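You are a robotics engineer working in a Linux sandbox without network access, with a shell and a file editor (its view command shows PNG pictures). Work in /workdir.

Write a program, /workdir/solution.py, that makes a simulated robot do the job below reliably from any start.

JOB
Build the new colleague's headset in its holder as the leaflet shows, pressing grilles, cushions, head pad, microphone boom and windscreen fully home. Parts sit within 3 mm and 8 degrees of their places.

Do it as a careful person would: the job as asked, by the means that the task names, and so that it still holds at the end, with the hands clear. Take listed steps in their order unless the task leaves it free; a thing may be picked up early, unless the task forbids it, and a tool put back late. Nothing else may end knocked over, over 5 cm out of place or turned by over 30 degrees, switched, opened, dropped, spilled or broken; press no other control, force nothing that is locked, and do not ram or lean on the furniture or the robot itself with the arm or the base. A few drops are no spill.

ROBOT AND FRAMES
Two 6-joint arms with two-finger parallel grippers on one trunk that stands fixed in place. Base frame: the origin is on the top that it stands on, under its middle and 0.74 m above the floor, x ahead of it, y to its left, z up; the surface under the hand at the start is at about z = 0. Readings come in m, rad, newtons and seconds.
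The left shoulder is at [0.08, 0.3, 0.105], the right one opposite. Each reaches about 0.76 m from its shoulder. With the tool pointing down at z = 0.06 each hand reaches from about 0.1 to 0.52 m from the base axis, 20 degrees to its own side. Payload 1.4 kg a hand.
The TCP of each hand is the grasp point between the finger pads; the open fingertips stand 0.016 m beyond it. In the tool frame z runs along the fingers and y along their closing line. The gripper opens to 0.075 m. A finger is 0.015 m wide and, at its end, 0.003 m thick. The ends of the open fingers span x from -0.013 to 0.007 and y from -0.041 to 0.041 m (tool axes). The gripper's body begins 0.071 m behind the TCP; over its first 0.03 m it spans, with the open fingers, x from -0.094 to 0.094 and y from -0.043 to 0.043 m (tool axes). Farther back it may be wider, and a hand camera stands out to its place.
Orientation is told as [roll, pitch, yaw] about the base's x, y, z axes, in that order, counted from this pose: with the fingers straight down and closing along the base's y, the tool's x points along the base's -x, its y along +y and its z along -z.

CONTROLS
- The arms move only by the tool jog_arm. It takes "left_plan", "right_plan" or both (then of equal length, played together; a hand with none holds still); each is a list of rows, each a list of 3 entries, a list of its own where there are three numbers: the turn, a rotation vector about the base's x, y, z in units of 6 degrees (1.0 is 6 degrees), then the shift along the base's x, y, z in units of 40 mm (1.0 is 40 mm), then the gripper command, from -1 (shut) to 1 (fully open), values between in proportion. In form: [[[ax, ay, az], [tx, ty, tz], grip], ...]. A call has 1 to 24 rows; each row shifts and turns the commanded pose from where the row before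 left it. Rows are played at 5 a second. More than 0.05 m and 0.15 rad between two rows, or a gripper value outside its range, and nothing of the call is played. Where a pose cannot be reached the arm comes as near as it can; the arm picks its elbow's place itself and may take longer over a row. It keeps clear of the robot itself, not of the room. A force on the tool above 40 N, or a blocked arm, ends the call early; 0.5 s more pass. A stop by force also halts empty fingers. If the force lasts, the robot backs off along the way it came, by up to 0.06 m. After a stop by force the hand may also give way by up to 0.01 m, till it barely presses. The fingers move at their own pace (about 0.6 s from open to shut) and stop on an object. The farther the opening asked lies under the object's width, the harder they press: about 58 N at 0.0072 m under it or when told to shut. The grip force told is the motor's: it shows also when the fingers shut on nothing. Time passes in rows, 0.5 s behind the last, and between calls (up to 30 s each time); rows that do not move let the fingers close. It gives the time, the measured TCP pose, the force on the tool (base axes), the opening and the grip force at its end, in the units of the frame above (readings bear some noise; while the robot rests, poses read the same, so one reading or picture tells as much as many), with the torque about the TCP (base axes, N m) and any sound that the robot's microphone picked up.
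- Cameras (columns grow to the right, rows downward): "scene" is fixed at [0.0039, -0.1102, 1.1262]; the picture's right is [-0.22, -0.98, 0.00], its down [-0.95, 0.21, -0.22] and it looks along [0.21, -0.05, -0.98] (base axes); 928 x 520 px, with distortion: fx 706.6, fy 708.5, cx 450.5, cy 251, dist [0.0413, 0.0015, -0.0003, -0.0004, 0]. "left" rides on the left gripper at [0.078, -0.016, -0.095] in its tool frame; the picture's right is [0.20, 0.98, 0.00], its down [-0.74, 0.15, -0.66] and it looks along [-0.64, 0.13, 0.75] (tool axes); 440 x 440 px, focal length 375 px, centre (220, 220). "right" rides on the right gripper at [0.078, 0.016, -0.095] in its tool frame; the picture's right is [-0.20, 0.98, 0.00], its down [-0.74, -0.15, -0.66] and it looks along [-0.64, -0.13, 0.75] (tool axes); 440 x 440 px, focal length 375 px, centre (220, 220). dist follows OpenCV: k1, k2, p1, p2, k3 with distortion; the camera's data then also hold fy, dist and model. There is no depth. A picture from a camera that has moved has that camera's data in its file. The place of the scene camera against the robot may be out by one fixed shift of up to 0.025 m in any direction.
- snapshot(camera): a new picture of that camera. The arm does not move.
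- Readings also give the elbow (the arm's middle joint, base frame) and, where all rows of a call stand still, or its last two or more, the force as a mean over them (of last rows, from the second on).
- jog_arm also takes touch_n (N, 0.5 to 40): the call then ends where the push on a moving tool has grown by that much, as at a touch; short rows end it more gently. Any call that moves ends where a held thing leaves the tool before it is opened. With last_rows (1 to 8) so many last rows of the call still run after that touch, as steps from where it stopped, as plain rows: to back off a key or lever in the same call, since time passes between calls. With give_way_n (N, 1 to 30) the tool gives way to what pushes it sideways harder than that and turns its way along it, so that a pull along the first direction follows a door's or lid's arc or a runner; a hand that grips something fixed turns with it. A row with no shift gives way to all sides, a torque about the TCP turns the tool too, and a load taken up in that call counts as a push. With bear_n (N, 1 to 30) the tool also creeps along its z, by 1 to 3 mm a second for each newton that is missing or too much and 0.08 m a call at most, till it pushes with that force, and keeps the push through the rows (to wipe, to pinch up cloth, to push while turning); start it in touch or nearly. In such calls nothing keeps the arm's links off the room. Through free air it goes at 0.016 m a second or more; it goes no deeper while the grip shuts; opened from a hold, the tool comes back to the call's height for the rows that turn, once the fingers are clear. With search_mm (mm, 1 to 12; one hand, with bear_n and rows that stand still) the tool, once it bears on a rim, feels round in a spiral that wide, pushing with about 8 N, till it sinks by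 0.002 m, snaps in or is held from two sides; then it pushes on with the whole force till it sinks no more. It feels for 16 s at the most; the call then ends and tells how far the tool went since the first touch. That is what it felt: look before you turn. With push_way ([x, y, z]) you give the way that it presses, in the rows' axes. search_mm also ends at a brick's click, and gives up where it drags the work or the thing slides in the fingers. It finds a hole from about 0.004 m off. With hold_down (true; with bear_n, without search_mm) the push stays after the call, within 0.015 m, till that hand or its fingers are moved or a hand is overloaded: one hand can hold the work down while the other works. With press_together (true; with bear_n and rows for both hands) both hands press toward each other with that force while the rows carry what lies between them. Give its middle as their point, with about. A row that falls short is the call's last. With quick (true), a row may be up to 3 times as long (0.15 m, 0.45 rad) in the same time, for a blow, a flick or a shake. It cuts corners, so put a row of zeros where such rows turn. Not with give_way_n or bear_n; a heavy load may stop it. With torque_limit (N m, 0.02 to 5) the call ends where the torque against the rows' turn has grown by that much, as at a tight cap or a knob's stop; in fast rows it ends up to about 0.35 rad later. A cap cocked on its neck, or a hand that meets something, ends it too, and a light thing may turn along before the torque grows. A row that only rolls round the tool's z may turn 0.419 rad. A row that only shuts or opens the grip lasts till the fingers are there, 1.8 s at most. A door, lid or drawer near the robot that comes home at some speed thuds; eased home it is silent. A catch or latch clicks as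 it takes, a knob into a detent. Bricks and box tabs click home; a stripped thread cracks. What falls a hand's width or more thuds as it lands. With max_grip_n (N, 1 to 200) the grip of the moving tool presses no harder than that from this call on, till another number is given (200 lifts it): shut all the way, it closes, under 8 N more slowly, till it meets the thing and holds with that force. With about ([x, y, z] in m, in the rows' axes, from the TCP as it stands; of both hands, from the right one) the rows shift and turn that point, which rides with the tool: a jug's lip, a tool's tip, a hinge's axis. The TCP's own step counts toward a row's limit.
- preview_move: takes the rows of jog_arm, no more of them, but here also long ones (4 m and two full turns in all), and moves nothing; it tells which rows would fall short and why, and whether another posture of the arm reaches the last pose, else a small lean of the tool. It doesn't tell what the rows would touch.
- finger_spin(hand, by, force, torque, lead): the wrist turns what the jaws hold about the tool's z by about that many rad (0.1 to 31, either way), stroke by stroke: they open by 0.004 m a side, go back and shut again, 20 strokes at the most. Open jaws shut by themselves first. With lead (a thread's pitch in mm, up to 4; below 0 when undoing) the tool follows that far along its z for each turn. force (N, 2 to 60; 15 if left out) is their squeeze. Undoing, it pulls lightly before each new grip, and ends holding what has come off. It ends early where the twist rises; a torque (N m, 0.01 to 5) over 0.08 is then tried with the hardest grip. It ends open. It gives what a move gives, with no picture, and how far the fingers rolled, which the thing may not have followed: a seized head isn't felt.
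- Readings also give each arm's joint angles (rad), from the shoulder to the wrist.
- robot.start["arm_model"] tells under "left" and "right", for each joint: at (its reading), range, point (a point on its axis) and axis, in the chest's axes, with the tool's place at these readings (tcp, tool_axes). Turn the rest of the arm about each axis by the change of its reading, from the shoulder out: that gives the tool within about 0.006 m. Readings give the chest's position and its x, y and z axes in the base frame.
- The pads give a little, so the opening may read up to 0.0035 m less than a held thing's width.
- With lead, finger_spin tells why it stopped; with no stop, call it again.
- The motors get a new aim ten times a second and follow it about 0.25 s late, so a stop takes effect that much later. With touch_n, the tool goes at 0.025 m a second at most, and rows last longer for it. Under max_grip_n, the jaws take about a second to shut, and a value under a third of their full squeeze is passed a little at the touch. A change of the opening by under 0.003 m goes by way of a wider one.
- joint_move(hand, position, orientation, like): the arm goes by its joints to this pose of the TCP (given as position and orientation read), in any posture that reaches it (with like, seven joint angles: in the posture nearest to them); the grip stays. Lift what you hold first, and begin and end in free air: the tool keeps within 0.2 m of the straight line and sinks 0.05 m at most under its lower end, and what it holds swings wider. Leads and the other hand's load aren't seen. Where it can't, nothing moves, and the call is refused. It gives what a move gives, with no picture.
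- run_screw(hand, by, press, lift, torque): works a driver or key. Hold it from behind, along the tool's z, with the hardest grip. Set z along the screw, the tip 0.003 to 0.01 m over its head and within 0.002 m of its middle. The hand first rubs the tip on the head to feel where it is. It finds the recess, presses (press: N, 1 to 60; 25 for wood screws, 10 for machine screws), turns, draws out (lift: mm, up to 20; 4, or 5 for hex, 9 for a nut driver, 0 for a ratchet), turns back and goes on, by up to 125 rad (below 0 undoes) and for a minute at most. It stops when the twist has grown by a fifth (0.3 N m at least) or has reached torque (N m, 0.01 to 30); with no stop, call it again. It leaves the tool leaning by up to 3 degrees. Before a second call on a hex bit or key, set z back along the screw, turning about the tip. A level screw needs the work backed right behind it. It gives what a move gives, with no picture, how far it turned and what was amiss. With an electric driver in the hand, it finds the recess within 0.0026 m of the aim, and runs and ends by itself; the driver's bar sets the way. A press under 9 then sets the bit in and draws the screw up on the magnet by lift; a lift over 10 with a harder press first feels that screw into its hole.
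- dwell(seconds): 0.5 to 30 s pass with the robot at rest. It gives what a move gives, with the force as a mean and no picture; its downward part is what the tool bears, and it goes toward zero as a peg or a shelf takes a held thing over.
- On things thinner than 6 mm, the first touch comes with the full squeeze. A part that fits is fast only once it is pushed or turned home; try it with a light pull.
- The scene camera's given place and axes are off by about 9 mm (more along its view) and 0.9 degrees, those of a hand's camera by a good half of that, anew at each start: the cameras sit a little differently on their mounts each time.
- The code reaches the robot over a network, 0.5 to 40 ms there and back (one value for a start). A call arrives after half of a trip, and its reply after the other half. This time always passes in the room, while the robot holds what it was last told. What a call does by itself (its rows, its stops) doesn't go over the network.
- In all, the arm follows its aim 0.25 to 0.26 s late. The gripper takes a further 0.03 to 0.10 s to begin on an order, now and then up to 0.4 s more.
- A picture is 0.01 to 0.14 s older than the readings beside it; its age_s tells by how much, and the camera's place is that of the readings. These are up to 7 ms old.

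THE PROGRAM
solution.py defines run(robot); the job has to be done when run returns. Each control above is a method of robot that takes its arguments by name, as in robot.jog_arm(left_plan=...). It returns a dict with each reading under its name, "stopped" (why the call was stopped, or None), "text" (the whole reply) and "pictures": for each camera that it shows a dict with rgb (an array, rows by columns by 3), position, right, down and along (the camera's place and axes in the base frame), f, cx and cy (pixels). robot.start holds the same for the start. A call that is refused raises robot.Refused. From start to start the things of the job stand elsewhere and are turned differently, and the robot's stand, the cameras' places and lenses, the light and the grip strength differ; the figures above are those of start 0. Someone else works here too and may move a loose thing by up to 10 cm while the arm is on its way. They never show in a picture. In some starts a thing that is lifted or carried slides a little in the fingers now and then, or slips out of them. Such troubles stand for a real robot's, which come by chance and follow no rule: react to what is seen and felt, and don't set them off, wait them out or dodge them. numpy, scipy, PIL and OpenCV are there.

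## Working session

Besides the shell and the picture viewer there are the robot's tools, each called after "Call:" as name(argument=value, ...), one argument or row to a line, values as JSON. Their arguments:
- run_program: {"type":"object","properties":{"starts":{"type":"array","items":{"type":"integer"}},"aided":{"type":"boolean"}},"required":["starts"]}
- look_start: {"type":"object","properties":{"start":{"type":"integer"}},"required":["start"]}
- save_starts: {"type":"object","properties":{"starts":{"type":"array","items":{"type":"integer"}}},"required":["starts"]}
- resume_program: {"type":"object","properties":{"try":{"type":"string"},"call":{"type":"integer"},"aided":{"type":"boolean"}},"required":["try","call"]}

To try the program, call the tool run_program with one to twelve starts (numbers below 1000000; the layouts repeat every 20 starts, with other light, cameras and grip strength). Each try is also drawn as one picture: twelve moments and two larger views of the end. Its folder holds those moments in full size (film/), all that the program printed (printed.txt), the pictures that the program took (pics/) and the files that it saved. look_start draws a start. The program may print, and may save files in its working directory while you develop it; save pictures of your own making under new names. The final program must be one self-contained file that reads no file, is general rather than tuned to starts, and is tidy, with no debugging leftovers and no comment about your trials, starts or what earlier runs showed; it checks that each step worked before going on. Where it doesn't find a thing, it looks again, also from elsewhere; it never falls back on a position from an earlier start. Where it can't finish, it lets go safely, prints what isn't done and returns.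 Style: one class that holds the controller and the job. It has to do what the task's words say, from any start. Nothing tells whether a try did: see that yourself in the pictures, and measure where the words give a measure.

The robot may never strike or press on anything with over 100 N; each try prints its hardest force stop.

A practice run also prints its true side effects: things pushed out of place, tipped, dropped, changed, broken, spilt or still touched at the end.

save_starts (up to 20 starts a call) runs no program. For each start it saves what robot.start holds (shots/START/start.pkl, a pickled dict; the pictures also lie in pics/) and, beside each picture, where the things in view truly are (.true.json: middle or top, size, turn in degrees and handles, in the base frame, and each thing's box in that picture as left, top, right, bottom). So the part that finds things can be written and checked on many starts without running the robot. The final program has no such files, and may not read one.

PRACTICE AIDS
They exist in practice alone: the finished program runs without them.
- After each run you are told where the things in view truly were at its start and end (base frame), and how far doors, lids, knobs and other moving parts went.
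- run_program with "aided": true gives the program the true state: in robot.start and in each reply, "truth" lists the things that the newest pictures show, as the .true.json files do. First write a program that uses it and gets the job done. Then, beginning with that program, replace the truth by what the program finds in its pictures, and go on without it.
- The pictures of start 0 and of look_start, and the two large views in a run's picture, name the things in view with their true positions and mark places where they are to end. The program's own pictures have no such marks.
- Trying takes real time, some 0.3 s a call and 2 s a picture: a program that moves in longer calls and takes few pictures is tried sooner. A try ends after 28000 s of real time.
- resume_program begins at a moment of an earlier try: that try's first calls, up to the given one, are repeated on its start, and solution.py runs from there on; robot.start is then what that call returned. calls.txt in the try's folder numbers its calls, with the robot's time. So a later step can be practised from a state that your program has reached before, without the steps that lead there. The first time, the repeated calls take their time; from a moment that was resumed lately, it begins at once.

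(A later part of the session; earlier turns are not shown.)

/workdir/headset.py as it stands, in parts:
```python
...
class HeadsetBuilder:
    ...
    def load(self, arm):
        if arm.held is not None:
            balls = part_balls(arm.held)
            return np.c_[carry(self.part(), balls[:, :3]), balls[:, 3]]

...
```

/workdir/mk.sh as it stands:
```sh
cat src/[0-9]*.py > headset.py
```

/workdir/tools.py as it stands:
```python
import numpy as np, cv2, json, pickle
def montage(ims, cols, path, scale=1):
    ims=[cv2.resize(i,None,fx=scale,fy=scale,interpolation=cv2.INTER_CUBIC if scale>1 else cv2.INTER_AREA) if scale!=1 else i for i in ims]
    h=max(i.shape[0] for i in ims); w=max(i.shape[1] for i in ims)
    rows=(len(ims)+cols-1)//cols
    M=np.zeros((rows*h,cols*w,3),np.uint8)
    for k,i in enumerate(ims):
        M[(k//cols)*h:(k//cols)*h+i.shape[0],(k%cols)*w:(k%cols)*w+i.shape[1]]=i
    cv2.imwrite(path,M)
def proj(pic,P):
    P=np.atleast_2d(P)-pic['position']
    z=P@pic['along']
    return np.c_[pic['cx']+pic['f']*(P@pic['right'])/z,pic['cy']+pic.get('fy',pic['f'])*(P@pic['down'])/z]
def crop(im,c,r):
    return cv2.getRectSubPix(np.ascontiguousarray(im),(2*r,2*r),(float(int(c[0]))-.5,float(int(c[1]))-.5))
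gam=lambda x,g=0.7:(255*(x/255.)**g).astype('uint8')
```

View /workdir/v/a.png

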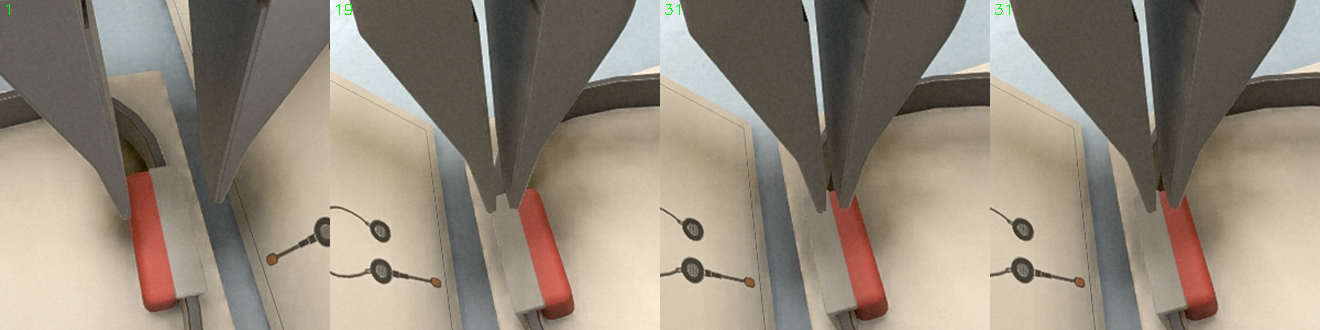

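```bash
cd /workdir; python3 - <<'E'
import pickle,collections,glob
st,c=pickle.load(open('runs/050_start93/calls.pkl','rb'))
keys=collections.Counter((n,k) for n,kw,r in c for k in r if not k.startswith(('left','right')))
print(keys)
for i,(n,kw,r) in enumerate(c):
    if r.get('heard'): print(i+1,n,r['heard'],r.get('t'))
for i in range(488,508): print(i+1,c[i][0],c[i][2].get('t'),c[i][2].get('right_position'),c[i][2].get('right_ft_force'))
print([c[i][2] for i in range(len(c)) if c[i][0]=='snapshot'][50].keys())
E
sed -n 486,510p runs/050_start93/calls.txt | cut -c1-200
```

```text
Counter({('jog_arm', 'stopped'): 490, ('jog_arm', 't'): 490, ('jog_arm', 'chest position'): 490, ('jog_arm', 'chest axes'): 490, ('jog_arm', 'pictures'): 490, ('snapshot', 'stopped'): 257, ('snapshot', 'taken'): 257, ('snapshot', 'pictures'): 257, ('preview_move', 'stopped'): 66, ('preview_move', 'text'): 66, ('preview_move', 'every row is in reach'): 66, ('preview_move', 'pictures'): 66, ('jog_arm', 'heard'): 9})
271 jog_arm snap 368.6
328 jog_arm snap 452.8
368 jog_arm snap 490.4
422 jog_arm snap 553.5
563 jog_arm pop 715.8
584 jog_arm snap 737.9
613 jog_arm pop 769.2
701 jog_arm snap 881.1
804 jog_arm snap 1042.3
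489 jog_arm 637.1 [0.4451, -0.0565, 0.0779] [1.3, 0.3, 0.5]
490 snapshot None None None
491 jog_arm 638.7 [0.4452, -0.0551, 0.0687] [1.6, 0.3, 0.3]
492 snapshot None None None
493 jog_arm 640.2 [0.4452, -0.0552, 0.0588] [1.2, 0.6, -0.2]
494 snapshot None None None
495 jog_arm 641.7 [0.4452, -0.0547, 0.0572] [2.2, 1.8, 2.1]
496 snapshot None None None
497 jog_arm 643.2 [0.444, -0.0534, 0.0553] [-0.8, -1.9, 4.2]
498 snapshot None None None
499 jog_arm 644.5 [0.4434, -0.053, 0.0548] [2.3, 0.5, 7.9]
500 snapshot None None None
501 jog_arm 645.7 [0.4432, -0.053, 0.0543] [0.5, -1.1, 11.3]
502 snapshot None None None
503 jog_arm 647.0 [0.4449, -0.0544, 0.0563] [-1.4, -2.1, -1.4]
504 jog_arm 648.3 [0.4453, -0.054, 0.0576] [-1.3, -0.7, 0.4]
505 jog_arm 649.3 [0.4454, -0.0538, 0.064] [-0.1, -0.3, 0.4]
506 snapshot None None None
507 jog_arm 650.8 [0.4461, -0.0538, 0.0973] [-1.2, -2.7, -1.1]
508 snapshot None None None
dict_keys(['stopped', 'taken', 'pictures'])
486 633.8 s snapshot
487 635.4 s jog_arm
488 635.4 s snapshot
489 637.1 s jog_arm
490 637.1 s snapshot
491 638.7 s jog_arm
492 638.8 s snapshot
493 640.2 s jog_arm
494 640.2 s snapshot
495 641.7 s jog_arm
496 641.7 s snapshot
497 643.2 s jog_arm
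498 643.2 s snapshot
499 644.5 s jog_arm
500 644.5 s snapshot
501 645.7 s jog_arm
502 645.8 s snapshot
503 647.0 s jog_arm
504 648.3 s jog_arm
505 649.3 s jog_arm
506 649.3 s snapshot
507 650.8 s jog_arm
508 650.8 s snapshot
509 651.0 s preview_move
510 656.4 s jog_arm
```

```bash
cd /workdir; cat > solution.py <<'E'
import sys,pickle,time; sys.path.insert(0,'/workdir')
def run(robot):
    st,c=pickle.load(open('/workdir/runs/050_start93/calls.pkl','rb'))
    for i in range(492,508):
        n,kw,r=c[i]
        if n=='jog_arm':
            r=robot.jog_arm(**kw); print(i+1,r['t'],r['right_position'],r.get('heard'))
        else:
            time.sleep(0.1)
E
```

```text
(no output)
```

Call:
resume_program(
  try="050_start93",
  call=492,
)

```text
start 93: the program ran to its end; ended at 650 s after 9 calls; force stops 0; side effects: none; picture: runs/052_start93/film.png
truly, at the start (base frame, m): radio board middle [0.123, 0.167, 0.006], turned 170.0 degrees; headset battery middle [0.29, -0.277, 0.006], turned 115.0 degrees; speaker middle [0.232, -0.185, 0.006], turned -106.0 degrees; speaker middle [0.49, -0.293, 0.006], turned -8.0 degrees; speaker grille middle [0.104, -0.091, 0.005], turned 126.0 degrees; ear cushion middle [0.261, 0.023, 0.013], turned -79.0 degrees; speaker grille middle [0.379, -0.416, 0.005], turned -8.0 degrees; ear cushion middle [0.52, -0.556, 0.013], turned -25.0 degrees; head pad middle [0.552, -0.432, 0.012], turned 134.0 degrees; microphone boom middle [0.086, 0.09, 0.006], turned 58.0 degrees; foam windscreen middle [0.676, -0.285, 0.011], turned 84.0 degrees; headset frame middle [0.378, -0.117, 0.041], turned -45.0 degrees; leaflet middle [0.489, 0.102, 0.133], turned -45.0 degrees
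truly, at the end (base frame, m): ear cushion middle [0.304, -0.12, 0.057], turned -111.0 degrees; ear cushion middle [0.374, -0.191, 0.057], turned 108.0 degrees; head pad middle [0.445, -0.052, 0.044], turned -46.0 degrees; microphone boom middle [0.086, 0.09, 0.006], turned 58.0 degrees; headset frame middle [0.378, -0.118, 0.041], turned -46.0 degrees; leaflet middle [0.489, 0.102, 0.133], turned -45.0 degrees
493 640.1 [0.4449, -0.0552, 0.0594] None
495 641.6 [0.445, -0.0546, 0.0566] snap
497 643.0 [0.4443, -0.0537, 0.0553] None
499 644.2 [0.4438, -0.0536, 0.0548] None
501 645.5 [0.4436, -0.0536, 0.0543] None
503 646.7 [0.4455, -0.0556, 0.0565] None
504 648.1 [0.4454, -0.0538, 0.0577] None
505 649.0 [0.4452, -0.0541, 0.0627] None
507 650.4 [0.4455, -0.0538, 0.0952] None
```

```bash
cd /workdir; python3 - <<'E'
import pickle,collections,glob
cnt=collections.Counter()
for f in sorted(glob.glob('runs/0[345]*/calls.pkl')):
    try: st,c=pickle.load(open(f,'rb'))
    except Exception as e: continue
    for i,(n,kw,r) in enumerate(c):
        if r.get('heard'):
            cnt[n,r['heard']]+=1
            if n!='jog_arm': print(f,i+1,n,r['heard'])
        if n=='preview_move' and 'heard' in r.get('text',''): print(f,i,r['text'])
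print(cnt)
E
```

```text
Counter({('jog_arm', 'snap'): 573, ('jog_arm', 'pop'): 10, ('jog_arm', 'thud'): 7, ('jog_arm', 'thud, thud'): 1, ('jog_arm', 'snap, snap'): 1})
```

```bash
cd /workdir; sh mk.sh; awk 'length>120' headset.py; cp headset.py solution.py; cp headset.py headset053.py; python3 -c "import solution"
```

```text
(no output)
```

Call:
run_program(
  starts=[100,101,102,103,104,105,106,107,108,109,110,111],
)

```text
start 100: the program ran to its end; ended at 822 s after 643 calls; force stops 0; side effects: none; picture: runs/053_start100/film.png
truly, at the start (base frame, m): radio board middle [0.294, 0.209, 0.006], turned 70.0 degrees; headset battery middle [0.373, -0.406, 0.006], turned 91.0 degrees; speaker middle [0.373, 0.339, 0.006], turned 99.0 degrees; speaker middle [0.272, -0.261, 0.006], turned 34.0 degrees; speaker grille middle [0.101, 0.068, 0.005], turned 65.0 degrees; ear cushion middle [0.139, 0.199, 0.013], turned -45.0 degrees; speaker grille middle [0.243, -0.574, 0.005], turned -105.0 degrees; ear cushion middle [0.135, -0.112, 0.013], turned -117.0 degrees; head pad middle [0.168, -0.237, 0.012], turned -25.0 degrees; microphone boom middle [0.302, 0.12, 0.006], turned 36.0 degrees; foam windscreen middle [0.467, -0.447, 0.011], turned 38.0 degrees; headset frame middle [0.334, -0.1, 0.041], turned -90.0 degrees; leaflet middle [0.567, -0.124, 0.133], turned -88.0 degrees
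truly, at the end (base frame, m): speaker grille middle [0.279, -0.05, 0.055], turned 60.0 degrees; ear cushion middle [0.278, -0.15, 0.057], turned 144.0 degrees; speaker grille middle [0.278, -0.15, 0.055], turned -90.0 degrees; ear cushion middle [0.279, -0.05, 0.057], turned -173.0 degrees; head pad middle [0.426, -0.1, 0.044], turned -90.0 degrees; microphone boom middle [0.181, -0.05, 0.037], turned -90.0 degrees; foam windscreen middle [0.12, -0.049, 0.037], turned -90.0 degrees; headset frame middle [0.333, -0.1, 0.041], turned -90.0 degrees

start 101: the program ran to its end; ended at 832 s after 717 calls; force stops 0; side effects: none; picture: runs/053_start101/film.png
truly, at the start (base frame, m): radio board middle [0.369, 0.24, 0.006], turned -172.0 degrees; headset battery middle [0.117, -0.436, 0.006], turned -67.0 degrees; speaker middle [0.105, -0.049, 0.006], turned -25.0 degrees; speaker middle [0.382, -0.357, 0.006], turned -172.0 degrees; speaker grille middle [0.326, 0.024, 0.005], turned 168.0 degrees; ear cushion middle [0.534, 0.11, 0.013], turned 172.0 degrees; speaker grille middle [0.181, -0.111, 0.005], turned -117.0 degrees; ear cushion middle [0.555, -0.494, 0.013], turned -7.0 degrees; head pad middle [0.214, -0.294, 0.012], turned 150.0 degrees; microphone boom middle [0.269, 0.148, 0.006], turned -2.0 degrees; foam windscreen middle [0.239, -0.469, 0.011], turned -7.0 degrees; headset frame middle [0.334, -0.15, 0.041], turned -90.0 degrees; leaflet middle [0.573, -0.183, 0.133], turned -88.0 degrees
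truly, at the end (base frame, m): speaker grille middle [0.281, -0.2, 0.055], turned -160.0 degrees; ear cushion middle [0.281, -0.2, 0.057], turned -146.0 degrees; speaker grille middle [0.281, -0.1, 0.055], turned -160.0 degrees; ear cushion middle [0.281, -0.1, 0.057], turned 102.0 degrees; microphone boom middle [0.184, -0.099, 0.037], turned -91.0 degrees; headset frame middle [0.335, -0.15, 0.041], turned -90.0 degrees

start 102: the program ran to its end; ended at 654 s after 567 calls; force stops 0; side effects: none; picture: runs/053_start102/film.png
truly, at the start (base frame, m): radio board middle [0.455, 0.187, 0.006], turned -35.0 degrees; headset battery middle [0.392, -0.28, 0.006], turned 0.0 degrees; speaker middle [0.31, 0.039, 0.006], turned 45.0 degrees; speaker middle [0.083, -0.499, 0.006], turned -40.0 degrees; speaker grille middle [0.44, 0.078, 0.005], turned -23.0 degrees; ear cushion middle [0.181, 0.213, 0.013], turned 101.0 degrees; speaker grille middle [0.159, -0.099, 0.005], turned 78.0 degrees; head pad middle [0.262, -0.572, 0.012], turned -179.0 degrees; microphone boom middle [0.291, 0.22, 0.006], turned 26.0 degrees; foam windscreen middle [0.411, -0.539, 0.011], turned 0.0 degrees; leaflet middle [0.573, -0.284, 0.133], turned -91.0 degrees; headset frame middle [0.334, -0.15, 0.041], turned -90.0 degrees
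truly, at the end (base frame, m): speaker grille middle [0.28, -0.2, 0.055], turned 9.0 degrees; ear cushion middle [0.281, -0.1, 0.057], turned 112.0 degrees; speaker grille middle [0.281, -0.1, 0.055], turned 29.0 degrees; ear cushion middle [0.28, -0.2, 0.057], turned -7.0 degrees; head pad middle [0.428, -0.151, 0.044], turned -90.0 degrees; microphone boom middle [0.183, -0.101, 0.037], turned -89.0 degrees; foam windscreen middle [0.122, -0.101, 0.036], turned -89.0 degrees; headset frame middle [0.335, -0.15, 0.041], turned -90.0 degrees

start 103: the program ran to its end; ended at 829 s after 676 calls; force stops 0; side effects: none; picture: runs/053_start103/film.png
truly, at the start (base frame, m): radio board middle [0.293, 0.061, 0.006], turned 81.0 degrees; headset battery middle [0.22, -0.308, 0.006], turned -114.0 degrees; speaker middle [0.201, 0.016, 0.006], turned 159.0 degrees; speaker middle [0.624, -0.327, 0.006], turned 98.0 degrees; speaker grille middle [0.225, -0.212, 0.005], turned -178.0 degrees; ear cushion middle [0.287, 0.214, 0.013], turned -88.0 degrees; speaker grille middle [0.274, -0.344, 0.005], turned -103.0 degrees; ear cushion middle [0.566, -0.244, 0.013], turned -96.0 degrees; head pad middle [0.462, -0.276, 0.012], turned -79.0 degrees; microphone boom middle [0.099, 0.11, 0.006], turned 72.0 degrees; foam windscreen middle [0.719, -0.221, 0.011], turned 6.0 degrees; headset frame middle [0.378, -0.117, 0.041], turned -45.0 degrees; leaflet middle [0.565, 0.043, 0.133], turned -44.0 degrees
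truly, at the end (base frame, m): ear cushion middle [0.375, -0.191, 0.057], turned -134.0 degrees; ear cushion middle [0.305, -0.119, 0.057], turned -4.0 degrees; microphone boom middle [0.236, -0.188, 0.038], turned -45.0 degrees; foam windscreen middle [0.192, -0.231, 0.038], turned 135.0 degrees; headset frame middle [0.379, -0.117, 0.041], turned -45.0 degrees

start 104: the program ran to its end; ended at 814 s after 662 calls; force stops 0; side effects: none; picture: runs/053_start104/film.png
truly, at the start (base frame, m): radio board middle [0.117, 0.174, 0.006], turned -33.0 degrees; headset battery middle [0.133, -0.356, 0.006], turned 68.0 degrees; speaker middle [0.214, 0.065, 0.006], turned -63.0 degrees; speaker middle [0.248, -0.306, 0.006], turned 33.0 degrees; speaker grille middle [0.353, 0.169, 0.005], turned -104.0 degrees; ear cushion middle [0.1, -0.012, 0.013], turned 13.0 degrees; speaker grille middle [0.177, -0.182, 0.005], turned 36.0 degrees; ear cushion middle [0.284, -0.51, 0.013], turned 104.0 degrees; head pad middle [0.401, -0.375, 0.012], turned 122.0 degrees; microphone boom middle [0.296, 0.275, 0.006], turned -32.0 degrees; foam windscreen middle [0.253, -0.439, 0.011], turned 3.0 degrees; headset frame middle [0.334, -0.1, 0.041], turned -90.0 degrees; leaflet middle [0.589, -0.1, 0.133], turned -90.0 degrees
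truly, at the end (base frame, m): speaker grille middle [0.28, -0.15, 0.055], turned -170.0 degrees; ear cushion middle [0.28, -0.15, 0.057], turned -26.0 degrees; speaker grille middle [0.281, -0.05, 0.055], turned -31.0 degrees; ear cushion middle [0.281, -0.05, 0.057], turned -173.0 degrees; head pad middle [0.428, -0.102, 0.044], turned -91.0 degrees; microphone boom middle [0.183, -0.048, 0.037], turned -91.0 degrees; foam windscreen middle [0.122, -0.047, 0.036], turned -91.0 degrees; headset frame middle [0.335, -0.101, 0.041], turned -91.0 degrees

start 105: the program ran to its end; ended at 1039 s after 827 calls; force stops 0; side effects: none; picture: runs/053_start105/film.png
truly, at the start (base frame, m): radio board middle [0.762, 0.395, 0.006], turned -150.0 degrees; headset battery middle [0.132, 0.162, 0.006], turned 72.0 degrees; speaker middle [0.787, 0.318, 0.006], turned -172.0 degrees; speaker middle [0.179, 0.138, 0.006], turned 33.0 degrees; speaker grille middle [0.232, 0.226, 0.005], turned 148.0 degrees; ear cushion middle [0.433, 0.346, 0.013], turned 69.0 degrees; speaker grille middle [0.194, 0.043, 0.005], turned 152.0 degrees; ear cushion middle [-0.026, -0.135, 0.013], turned -147.0 degrees; head pad middle [0.164, -0.054, 0.012], turned 165.0 degrees; microphone boom middle [0.604, 0.237, 0.006], turned -37.0 degrees; foam windscreen middle [0.161, -0.229, 0.011], turned -70.0 degrees; headset frame middle [0.378, 0.117, 0.041], turned -135.0 degrees; leaflet middle [0.558, -0.063, 0.133], turned -135.0 degrees
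truly, at the end (base frame, m): ear cushion middle [0.375, 0.19, 0.057], turned 32.0 degrees; ear cushion middle [0.305, 0.12, 0.057], turned -139.0 degrees; head pad middle [0.444, 0.05, 0.044], turned -135.0 degrees; microphone boom middle [0.307, 0.259, 0.036], turned -136.0 degrees; foam windscreen middle [0.264, 0.303, 0.036], turned -136.0 degrees; headset frame middle [0.378, 0.116, 0.041], turned -135.0 degrees

start 106: the program ran to its end; ended at 1488 s after 981 calls; force stops 0; side effects: none; picture: runs/053_start106/film.png
truly, at the start (base frame, m): radio board middle [0.13, 0.085, 0.006], turned 103.0 degrees; headset battery middle [0.257, -0.301, 0.006], turned 36.0 degrees; speaker middle [0.105, -0.012, 0.006], turned 19.0 degrees; speaker middle [0.511, -0.257, 0.006], turned -102.0 degrees; speaker grille middle [0.237, -0.207, 0.005], turned 173.0 degrees; ear cushion middle [0.253, -0.007, 0.013], turned 115.0 degrees; speaker grille middle [0.328, -0.429, 0.005], turned 121.0 degrees; ear cushion middle [0.448, -0.31, 0.013], turned -86.0 degrees; head pad middle [0.654, -0.499, 0.012], turned -139.0 degrees; microphone boom middle [0.252, 0.233, 0.006], turned 50.0 degrees; foam windscreen middle [0.65, -0.407, 0.011], turned 43.0 degrees; leaflet middle [0.529, 0.063, 0.133], turned -42.0 degrees; headset frame middle [0.378, -0.117, 0.041], turned -45.0 degrees
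truly, at the end (base frame, m): speaker grille middle [0.305, -0.12, 0.055], turned 144.0 degrees; ear cushion middle [0.375, -0.191, 0.057], turned 87.0 degrees; speaker grille middle [0.375, -0.191, 0.055], turned 154.0 degrees; ear cushion middle [0.305, -0.12, 0.057], turned -115.0 degrees; head pad middle [0.445, -0.052, 0.044], turned -46.0 degrees; microphone boom middle [0.235, -0.188, 0.037], turned -46.0 degrees; foam windscreen middle [0.191, -0.231, 0.037], turned -46.0 degrees; headset frame middle [0.378, -0.118, 0.041], turned -46.0 degrees

start 107: the program ran to its end; ended at 735 s after 659 calls; force stops 0; side effects: none; picture: runs/053_start107/film.png
truly, at the start (base frame, m): radio board middle [0.117, -0.179, 0.006], turned -170.0 degrees; headset battery middle [0.539, -0.532, 0.006], turned 63.0 degrees; speaker middle [0.136, 0.036, 0.006], turned 83.0 degrees; speaker middle [0.581, -0.193, 0.006], turned 90.0 degrees; speaker grille middle [0.099, 0.155, 0.005], turned -122.0 degrees; ear cushion middle [0.248, 0.035, 0.013], turned 75.0 degrees; speaker grille middle [0.449, -0.418, 0.005], turned -156.0 degrees; ear cushion middle [0.457, -0.283, 0.013], turned -120.0 degrees; head pad middle [0.41, -0.333, 0.012], turned -32.0 degrees; microphone boom middle [0.273, 0.214, 0.006], turned 11.0 degrees; foam windscreen middle [0.575, -0.411, 0.011], turned 81.0 degrees; headset frame middle [0.378, -0.117, 0.041], turned -45.0 degrees; leaflet middle [0.558, 0.063, 0.133], turned -45.0 degrees
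truly, at the end (base frame, m): ear cushion middle [0.375, -0.191, 0.057], turned 100.0 degrees; speaker grille middle [0.305, -0.12, 0.055], turned -155.0 degrees; ear cushion middle [0.305, -0.12, 0.057], turned -54.0 degrees; head pad middle [0.445, -0.051, 0.044], turned -46.0 degrees; microphone boom middle [0.236, -0.188, 0.038], turned -45.0 degrees; foam windscreen middle [0.192, -0.232, 0.038], turned -45.0 degrees; headset frame middle [0.378, -0.117, 0.041], turned -45.0 degrees

start 108: the program ran to its end; ended at 917 s after 744 calls; force stops 0; side effects: none; picture: runs/053_start108/film.png
truly, at the start (base frame, m): radio board middle [0.305, 0.019, 0.006], turned -103.0 degrees; headset battery middle [0.379, -0.53, 0.006], turned 116.0 degrees; speaker middle [0.017, 0.108, 0.006], turned -12.0 degrees; speaker middle [0.475, -0.317, 0.006], turned 113.0 degrees; speaker grille middle [0.195, -0.03, 0.005], turned 68.0 degrees; ear cushion middle [0.215, 0.07, 0.013], turned 27.0 degrees; speaker grille middle [0.346, -0.417, 0.005], turned -73.0 degrees; ear cushion middle [0.715, -0.195, 0.013], turned 102.0 degrees; head pad middle [0.544, -0.348, 0.012], turned 139.0 degrees; microphone boom middle [0.186, 0.206, 0.006], turned 31.0 degrees; foam windscreen middle [0.665, -0.284, 0.011], turned 22.0 degrees; headset frame middle [0.378, -0.117, 0.041], turned -45.0 degrees; leaflet middle [0.564, 0.057, 0.133], turned -46.0 degrees
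truly, at the end (base frame, m): speaker grille middle [0.305, -0.119, 0.055], turned 64.0 degrees; ear cushion middle [0.305, -0.119, 0.057], turned 50.0 degrees; speaker grille middle [0.375, -0.191, 0.055], turned -45.0 degrees; ear cushion middle [0.375, -0.191, 0.057], turned 81.0 degrees; head pad middle [0.445, -0.052, 0.044], turned -46.0 degrees; microphone boom middle [0.235, -0.188, 0.037], turned -45.0 degrees; foam windscreen middle [0.192, -0.231, 0.038], turned -45.0 degrees; headset frame middle [0.379, -0.117, 0.041], turned -46.0 degrees

start 109: the program ran to its end; ended at 754 s after 634 calls; force stops 1, the hardest at 40 N; side effects: none; picture: runs/053_start109/film.png
truly, at the start (base frame, m): radio board middle [0.394, 0.318, 0.006], turned -1.0 degrees; headset battery middle [0.036, 0.097, 0.006], turned 94.0 degrees; speaker middle [0.44, 0.486, 0.006], turned -149.0 degrees; speaker middle [0.246, -0.111, 0.006], turned 146.0 degrees; speaker grille middle [0.622, 0.554, 0.005], turned -89.0 degrees; ear cushion middle [0.552, 0.162, 0.013], turned 119.0 degrees; speaker grille middle [0.298, -0.226, 0.005], turned 33.0 degrees; ear cushion middle [0.144, 0.059, 0.013], turned 180.0 degrees; head pad middle [0.167, 0.213, 0.012], turned -159.0 degrees; microphone boom middle [0.578, 0.388, 0.006], turned -63.0 degrees; foam windscreen middle [0.188, -0.06, 0.011], turned -6.0 degrees; leaflet middle [0.558, -0.063, 0.133], turned -135.0 degrees; headset frame middle [0.378, 0.117, 0.041], turned -135.0 degrees
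truly, at the end (base frame, m): speaker grille middle [0.376, 0.19, 0.055], turned -65.0 degrees; ear cushion middle [0.305, 0.119, 0.057], turned 35.0 degrees; speaker grille middle [0.305, 0.119, 0.055], turned 125.0 degrees; ear cushion middle [0.376, 0.19, 0.057], turned -158.0 degrees; head pad middle [0.445, 0.05, 0.044], turned -135.0 degrees; microphone boom middle [0.306, 0.259, 0.037], turned -135.0 degrees; foam windscreen middle [0.263, 0.301, 0.036], turned -135.0 degrees; headset frame middle [0.379, 0.116, 0.041], turned -135.0 degrees

start 110: the program ran to its end; ended at 4904 s after 2559 calls; force stops 0; side effects: none; picture: runs/053_start110/film.png
truly, at the start (base frame, m): radio board middle [0.242, 0.011, 0.006], turned 138.0 degrees; headset battery middle [0.183, -0.41, 0.006], turned 93.0 degrees; speaker middle [0.385, 0.117, 0.006], turned 131.0 degrees; speaker middle [0.159, -0.266, 0.006], turned 141.0 degrees; speaker grille middle [0.14, 0.214, 0.005], turned -69.0 degrees; ear cushion middle [0.483, 0.177, 0.013], turned 140.0 degrees; speaker grille middle [0.135, -0.161, 0.005], turned -65.0 degrees; ear cushion middle [0.304, -0.382, 0.013], turned -140.0 degrees; head pad middle [0.084, -0.466, 0.012], turned 132.0 degrees; microphone boom middle [0.276, 0.138, 0.006], turned 10.0 degrees; foam windscreen middle [0.302, -0.466, 0.011], turned 32.0 degrees; leaflet middle [0.523, -0.147, 0.133], turned -94.0 degrees; headset frame middle [0.284, -0.15, 0.041], turned -90.0 degrees
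truly, at the end (base frame, m): headset battery middle [0.229, -0.2, 0.04], turned 90.0 degrees; speaker middle [0.229, -0.1, 0.053], turned 24.0 degrees; speaker grille middle [0.14, 0.214, 0.005], turned -69.0 degrees; ear cushion middle [0.483, 0.177, 0.013], turned 140.0 degrees; speaker grille middle [0.135, -0.161, 0.005], turned -65.0 degrees; ear cushion middle [0.304, -0.382, 0.013], turned -140.0 degrees; head pad middle [0.084, -0.466, 0.012], turned 132.0 degrees; microphone boom middle [0.276, 0.138, 0.006], turned 10.0 degrees; headset frame middle [0.283, -0.15, 0.041], turned -90.0 degrees
Stopped: the speaker doesn't get into its place. Not mounted: speaker, grille, grille, cushion, cushion, head pad, microphone boom, windscreen

start 111: the program ran to its end; ended at 840 s after 644 calls; force stops 0; side effects: none; picture: runs/053_start111/film.png
truly, at the start (base frame, m): radio board middle [0.151, -0.116, 0.006], turned -143.0 degrees; headset battery middle [0.188, -0.3, 0.006], turned 131.0 degrees; speaker middle [0.303, -0.037, 0.006], turned 48.0 degrees; speaker middle [0.355, -0.425, 0.006], turned 65.0 degrees; speaker grille middle [0.25, 0.177, 0.005], turned 153.0 degrees; ear cushion middle [0.113, 0.09, 0.013], turned 57.0 degrees; speaker grille middle [0.164, -0.593, 0.005], turned -121.0 degrees; ear cushion middle [0.237, -0.38, 0.013], turned -47.0 degrees; head pad middle [0.267, -0.49, 0.012], turned 121.0 degrees; microphone boom middle [0.327, 0.165, 0.006], turned 9.0 degrees; foam windscreen middle [0.51, -0.503, 0.011], turned 29.0 degrees
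truly, at the end (base frame, m): speaker grille middle [0.279, -0.25, 0.055], turned -151.0 degrees; ear cushion middle [0.279, -0.25, 0.057], turned 59.0 degrees; speaker grille middle [0.281, -0.15, 0.055], turned -101.0 degrees; ear cushion middle [0.281, -0.15, 0.057], turned -67.0 degrees; head pad middle [0.427, -0.202, 0.044], turned -91.0 degrees; microphone boom middle [0.183, -0.148, 0.037], turned -92.0 degrees; foam windscreen middle [0.122, -0.146, 0.037], turned -92.0 degrees; headset frame middle [0.334, -0.201, 0.041], turned -91.0 degrees
```

```bash
cd /workdir; ls runs/053_start110 runs/053_start110/pics | head -20; ls runs/053_start110/pics | wc -l; ls runs/053_start110/film; grep -v "jog_arm$\|snapshot$\|preview_move$" runs/053_start110/calls.txt | head; grep -v "jog_arm$\|snapshot$\|preview_move$" runs/053_start109/calls.txt | head; cat rawpics.py
```

```text
runs/053_start110:
calls.txt
film
film.png
pics
printed.txt
solution.py

runs/053_start110/pics:
000_left.json
000_left.png
000_right.json
000_right.png
000_scene.json
000_scene.png
004_scene.json
004_scene.png
009_right.json
009_right.png
013_right.json
1786
00_0s.png
01_3951s.png
02_4254s.png
03_4377s.png
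04_4535s.png
05_4594s.png
06_4675s.png
07_4738s.png
08_4796s.png
09_4823s.png
10_4864s.png
11_4904s.png
"""python3 rawpics.py RUN half t0 t1 [every]: hand pictures of a run without calls.pkl between these robot times."""
import sys,glob,os
from tools import *
f='runs/'+sys.argv[1]; h=int(sys.argv[2]); t0,t1=map(float,sys.argv[3:5]); ev=int(sys.argv[5]) if len(sys.argv)>5 else 1
L=[l.split() for l in open(f+'/calls.txt')]; S=[(int(l[0]),float(l[1])) for l in L if l[3]=='snapshot']
P=sorted((p for p in glob.glob(f+'/pics/*.png') if not os.path.basename(p).startswith('000')),key=lambda p:int(os.path.basename(p).split('_')[0]))
print(len(S),len(P)); ims=[]
for (k,t),p in zip(S,P):
    if t0<=t<=t1:
        im=gam(cv2.imread(p))
        if 'scene' not in p: im=im[::-1,::-1]; y=min(245,440-h); im=im[y-h:y+h,220-h:220+h]
        im=cv2.resize(im,(300,300),interpolation=cv2.INTER_CUBIC); cv2.putText(im,'%d %.0fs'%(k,t),(3,14),0,.5,(0,255,0),1); ims.append(im)
ims=ims[::ev][:20]
if os.path.exists('v/a.png'): os.remove('v/a.png')
montage(ims,min(5,len(ims)),'v/a.png')
```

View /workdir/runs/053_start110/film.png

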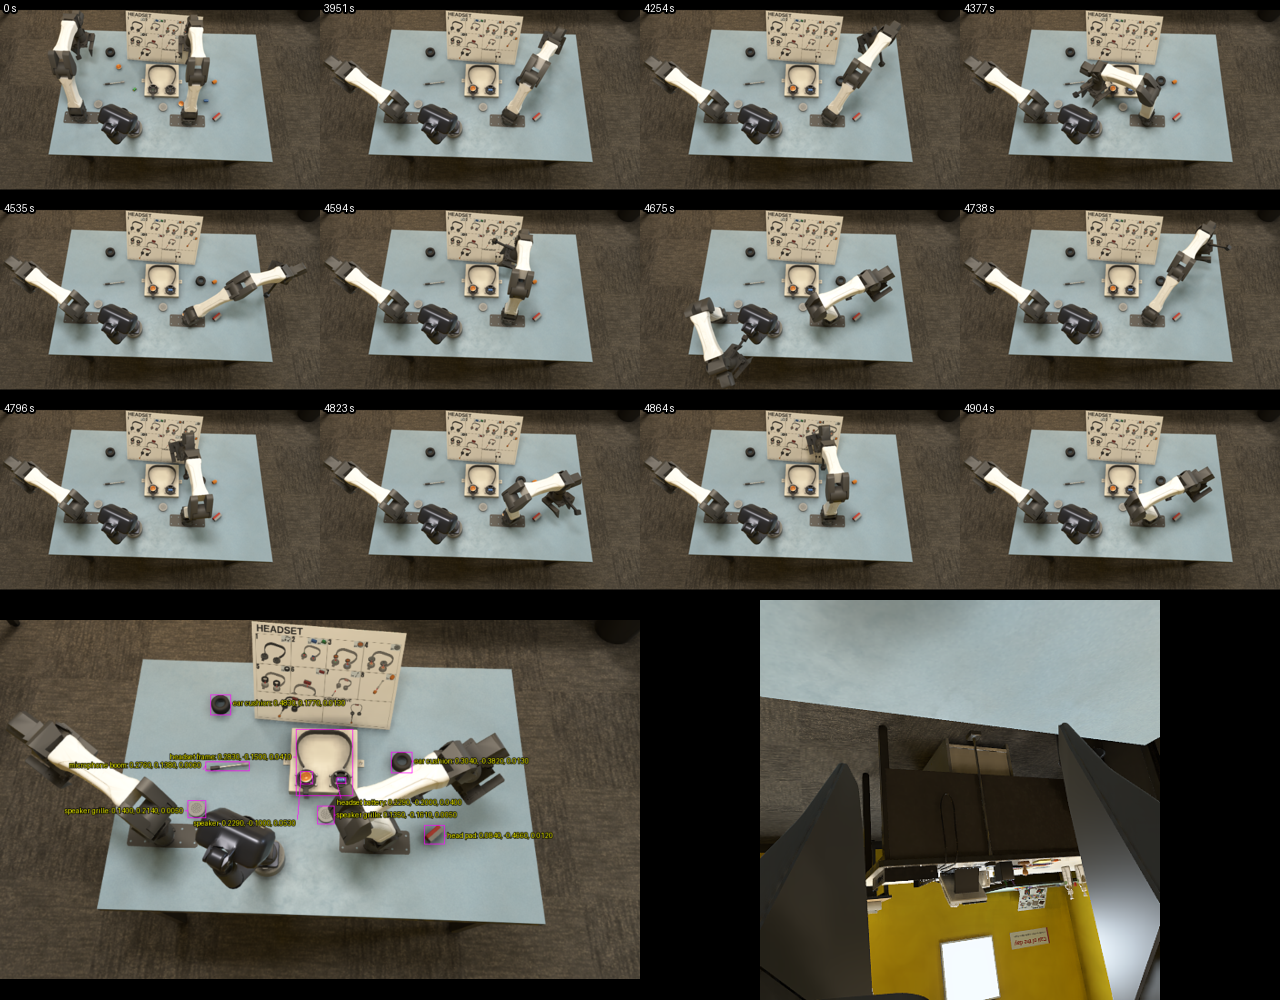

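```bash
cd /workdir; python3 rawpics.py 053_start110 220 190 420 2
```

```text
890 890
```

View /workdir/v/a.png

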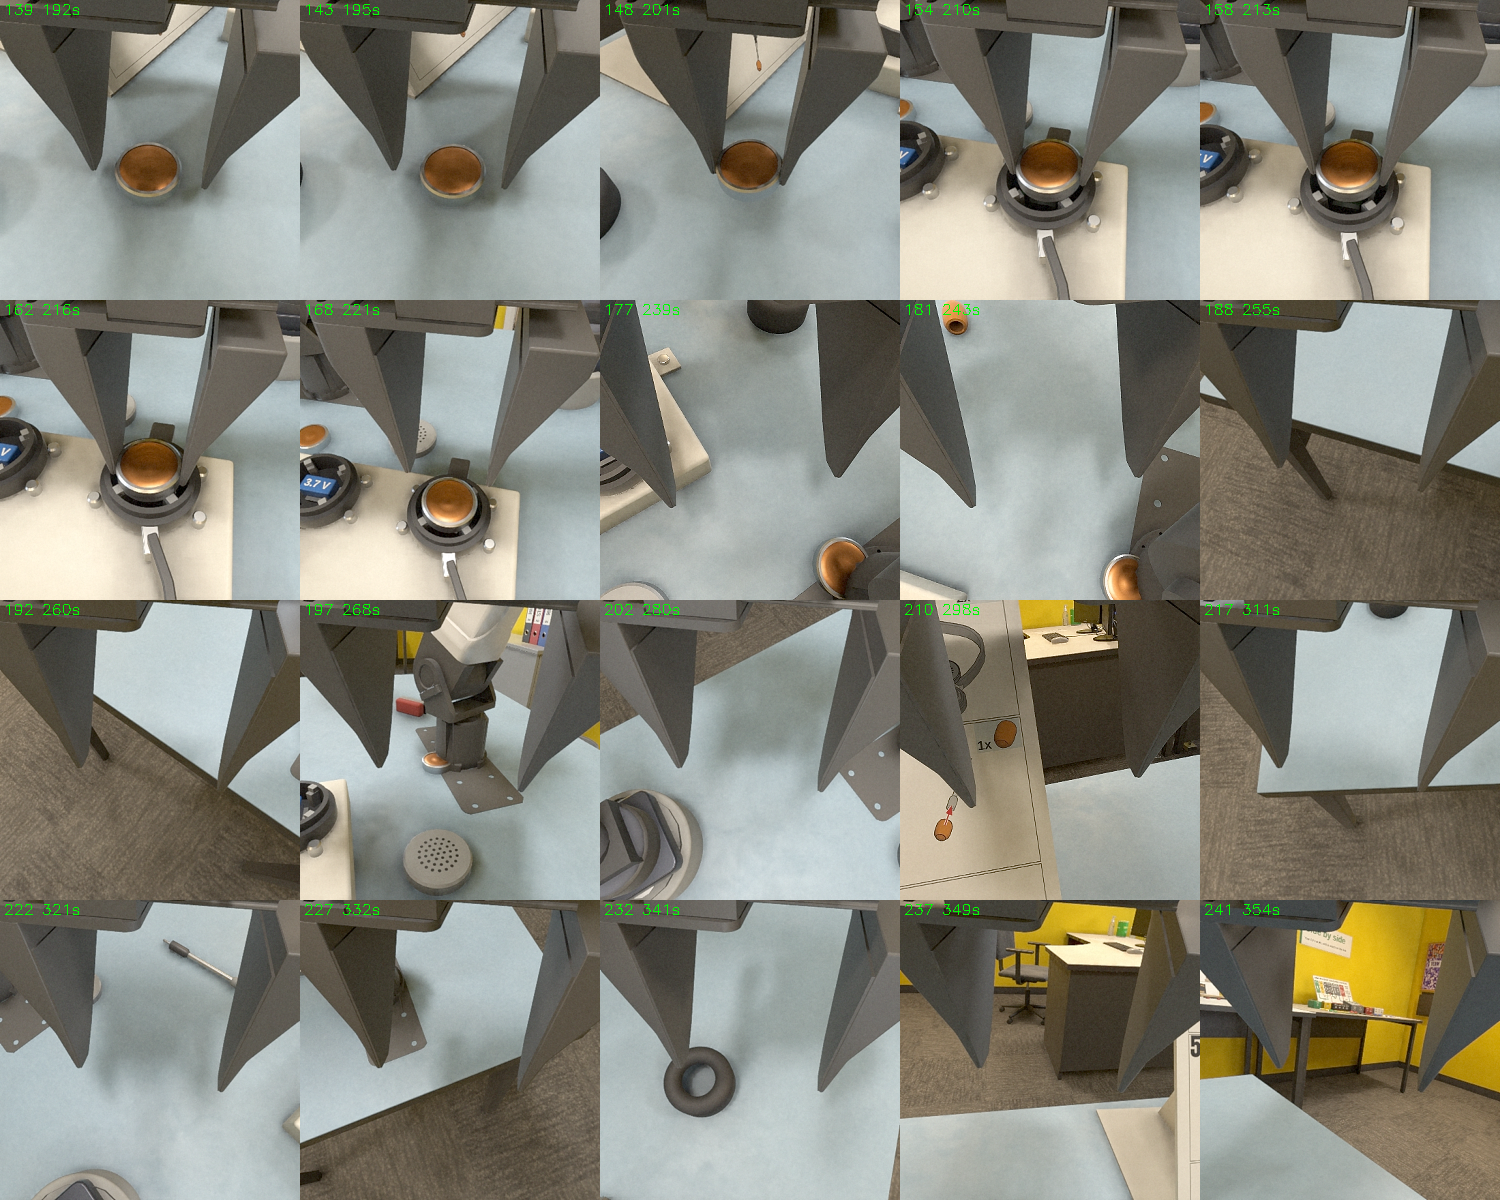

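```bash
cd /workdir; cat runs/053_start109/printed.txt; grep -i -v "s jog_arm$\|s snapshot$\|s preview_move$" runs/053_start109/calls.txt | head -3; python3 - <<'E'
import glob,json,os,numpy as np
for run in ('053_start109',):
    f='runs/'+run
    L=[l.split() for l in open(f+'/calls.txt')]; S=[(int(l[0]),float(l[1])) for l in L if l[3]=='snapshot']
    P=sorted((p for p in glob.glob(f+'/pics/*.png') if not os.path.basename(p).startswith('000')),key=lambda p:int(os.path.basename(p).split('_')[0]))
    print(open(P[10][:-3]+'json').read()[:600])
    last=None
    for (k,t),p in zip(S,P):
        j=json.load(open(p[:-3]+'json')); pos=np.array(j['position'])
        if last is None or np.linalg.norm(pos-last)>0.04: print(k,t,os.path.basename(p),pos.round(3),end=' | ')
        last=pos
E
```

```text
{"position": [0.3134, 0.3025, 0.1164], "right": [-0.2409, 0.9697, -0.0388], "down": [0.7186, 0.2051, 0.6644], "along": [0.6523, 0.1322, -0.7464], "f": 375.4, "cx": 220.0, "cy": 220.0, "age_s": 0.04}
3 7.9 004_scene.png [0.156 0.397 1.116] | 6 14.0 008_left.png [0.232 0.24  0.211] | 9 19.5 012_left.png [0.355 0.183 0.229] | 13 29.2 017_left.png [0.367 0.095 0.243] | 16 34.9 021_left.png [0.267 0.168 0.168] | 19 37.9 024_left.png [0.24  0.161 0.288] | 23 47.8 030_left.png [0.414 0.285 0.198] | 26 52.6 034_left.png [0.31  0.303 0.157] | 37 64.1 047_left.png [0.314 0.303 0.156] | 40 68.5 050_left.png [0.335 0.123 0.173] | 59 94.5 073_left.png [0.072 0.114 0.187] | 63 107.0 079_left.png [0.006 0.18  0.143] | 76 127.3 095_left.png [0.099 0.054 0.2  ] | 77 128.1 096_scene.png [0.156 0.397 1.116] | 80 130.8 099_left.png [0.106 0.098 0.268] | 83 133.4 102_left.png [0.094 0.053 0.198] | 84 134.1 103_scene.png [0.156 0.397 1.116] | 87 137.3 106_left.png [ 0.199 -0.026  0.267] | 90 145.1 110_left.png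 [0.039 0.12  0.148] | 103 161.6 124_left.png [0.137 0.153 0.194] | 104 162.3 125_scene.png [0.156 0.397 1.116] | 107 164.9 128_left.png [0.062 0.181 0.21 ] | 110 167.7 131_left.png [0.092 0.188 0.155] | 125 180.8 147_left.png [0.094 0.183 0.159] | 129 187.4 152_left.png [0.263 0.052 0.177] | 146 200.6 170_left.png [ 0.235 -0.153  0.203] | 149 203.9 173_left.png [ 0.187 -0.17   0.166] | 167 221.7 193_left.png [0.314 0.14  0.184] | 192 243.3 219_left.png [0.396 0.513 0.192] | 195 246.1 223_left.png [0.358 0.518 0.156] | 216 267.4 245_left.png [0.23  0.163 0.181] | 236 289.1 267_right.png [0.191 0.021 0.21 ] | 239 292.4 270_right.png [0.175 0.128 0.109] | 243 299.2 274_right.png [ 0.412 -0.104  0.128] | 246 302.9 277_right.png [0.254 0.03  0.166] | 249 307.2 281_right.png [0.202 0.075 0.111] | 252 312.8 284_right.png [ 0.309 -0.262  0.197] | 253 313.4 285_scene.png [0.156 0.397 1.116] | 258 327.1 290_right.png [ 0.092 -0.379  0.215] | 263 335.2 296_left.png [0.385 0.438 0.217] | 266 341.5 299_left.png [0.547 0.622 0.127] | 282 371.7 317_left.png [0.429 0.553 0.194] | 286 374.9 321_left.png [0.447 0.604 0.156] | 302 391.6 338_left.png [0.307 0.244 0.183] | 323 417.2 360_right.png [ 0.168 -0.02   0.218] | 330 435.9 367_left.png [ 0.203 -0.098  0.167] | 331 436.7 369_scene.png [0.156 0.397 1.116] | 338 453.0 376_right.png [ 0.296 -0.437  0.172] | 341 457.3 379_right.png [ 0.275 -0.29   0.17 ] | 356 470.5 395_right.png [ 0.283 -0.282  0.17 ] | 360 478.2 399_right.png [0.372 0.098 0.204] | 382 507.7 422_left.png [0.117 0.045 0.181] | 401 524.0 442_left.png [0.118 0.046 0.166] | 404 528.3 445_left.png [0.323 0.131 0.2  ] | 432 552.0 474_left.png [0.582 0.112 0.197] | 451 568.1 493_left.png [0.584 0.113 0.195] | 455 575.0 498_left.png [0.252 0.087 0.217] | 475 589.9 518_left.png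 [0.086 0.164 0.165] | 496 610.8 540_left.png [ 0.396 -0.028  0.185] | 532 644.9 577_left.png [0.464 0.31  0.151] | 535 652.0 580_left.png [0.511 0.338 0.106] | 557 674.1 603_left.png [0.202 0.331 0.094] | 589 701.8 635_left.png [0.162 0.003 0.182] | 604 715.0 651_left.png [0.168 0.008 0.167] | 609 730.4 656_left.png [0.312 0.32  0.152] | 
```

View /workdir/runs/053_start109/film.png

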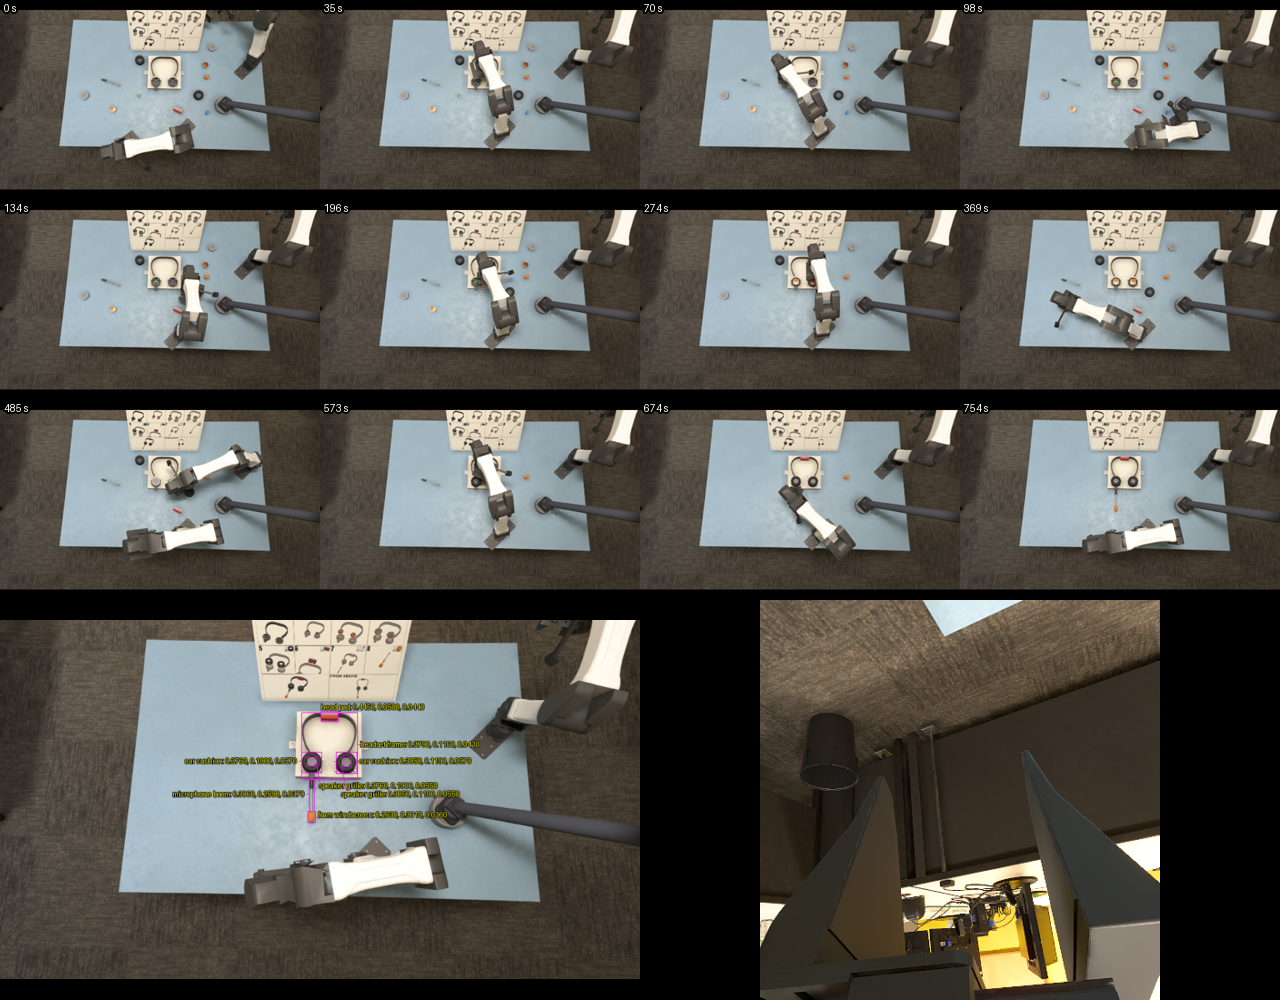

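```bash
cd /workdir; python3 rawpics.py 053_start109 220 90 175 1; sed -n 55,112p runs/053_start109/calls.txt | awk '{printf "%s:%s:%s ", $1,$2,substr($4,1,1)}'
```

```text
228 228
55:80.4:p 56:85.7:j 57:91.2:j 58:94.5:j 59:94.5:s 60:98.2:p 61:103.5:j 62:107.0:j 63:107.0:s 64:108.3:s 65:109.5:j 66:111.4:j 67:113.3:j 68:115.2:j 69:117.1:j 70:118.8:j 71:120.5:j 72:121.7:j 73:123.2:j 74:123.2:p 75:127.3:j 76:127.3:s 77:128.1:s 78:129.1:p 79:130.8:j 80:130.8:s 81:131.7:p 82:133.4:j 83:133.4:s 84:134.1:s 85:135.2:p 86:137.3:j 87:137.3:s 88:139.8:p 89:145.1:j 90:145.1:s 91:145.6:s 92:146.8:j 93:148.7:j 94:150.4:j 95:152.1:j 96:153.8:j 97:155.5:j 98:157.2:j 99:158.3:j 100:159.8:j 101:159.9:p 102:161.6:j 103:161.6:s 104:162.3:s 105:163.4:p 106:164.9:j 107:164.9:s 108:166.0:p 109:167.7:j 110:167.7:s 111:169.3:j 112:169.3:s 
```

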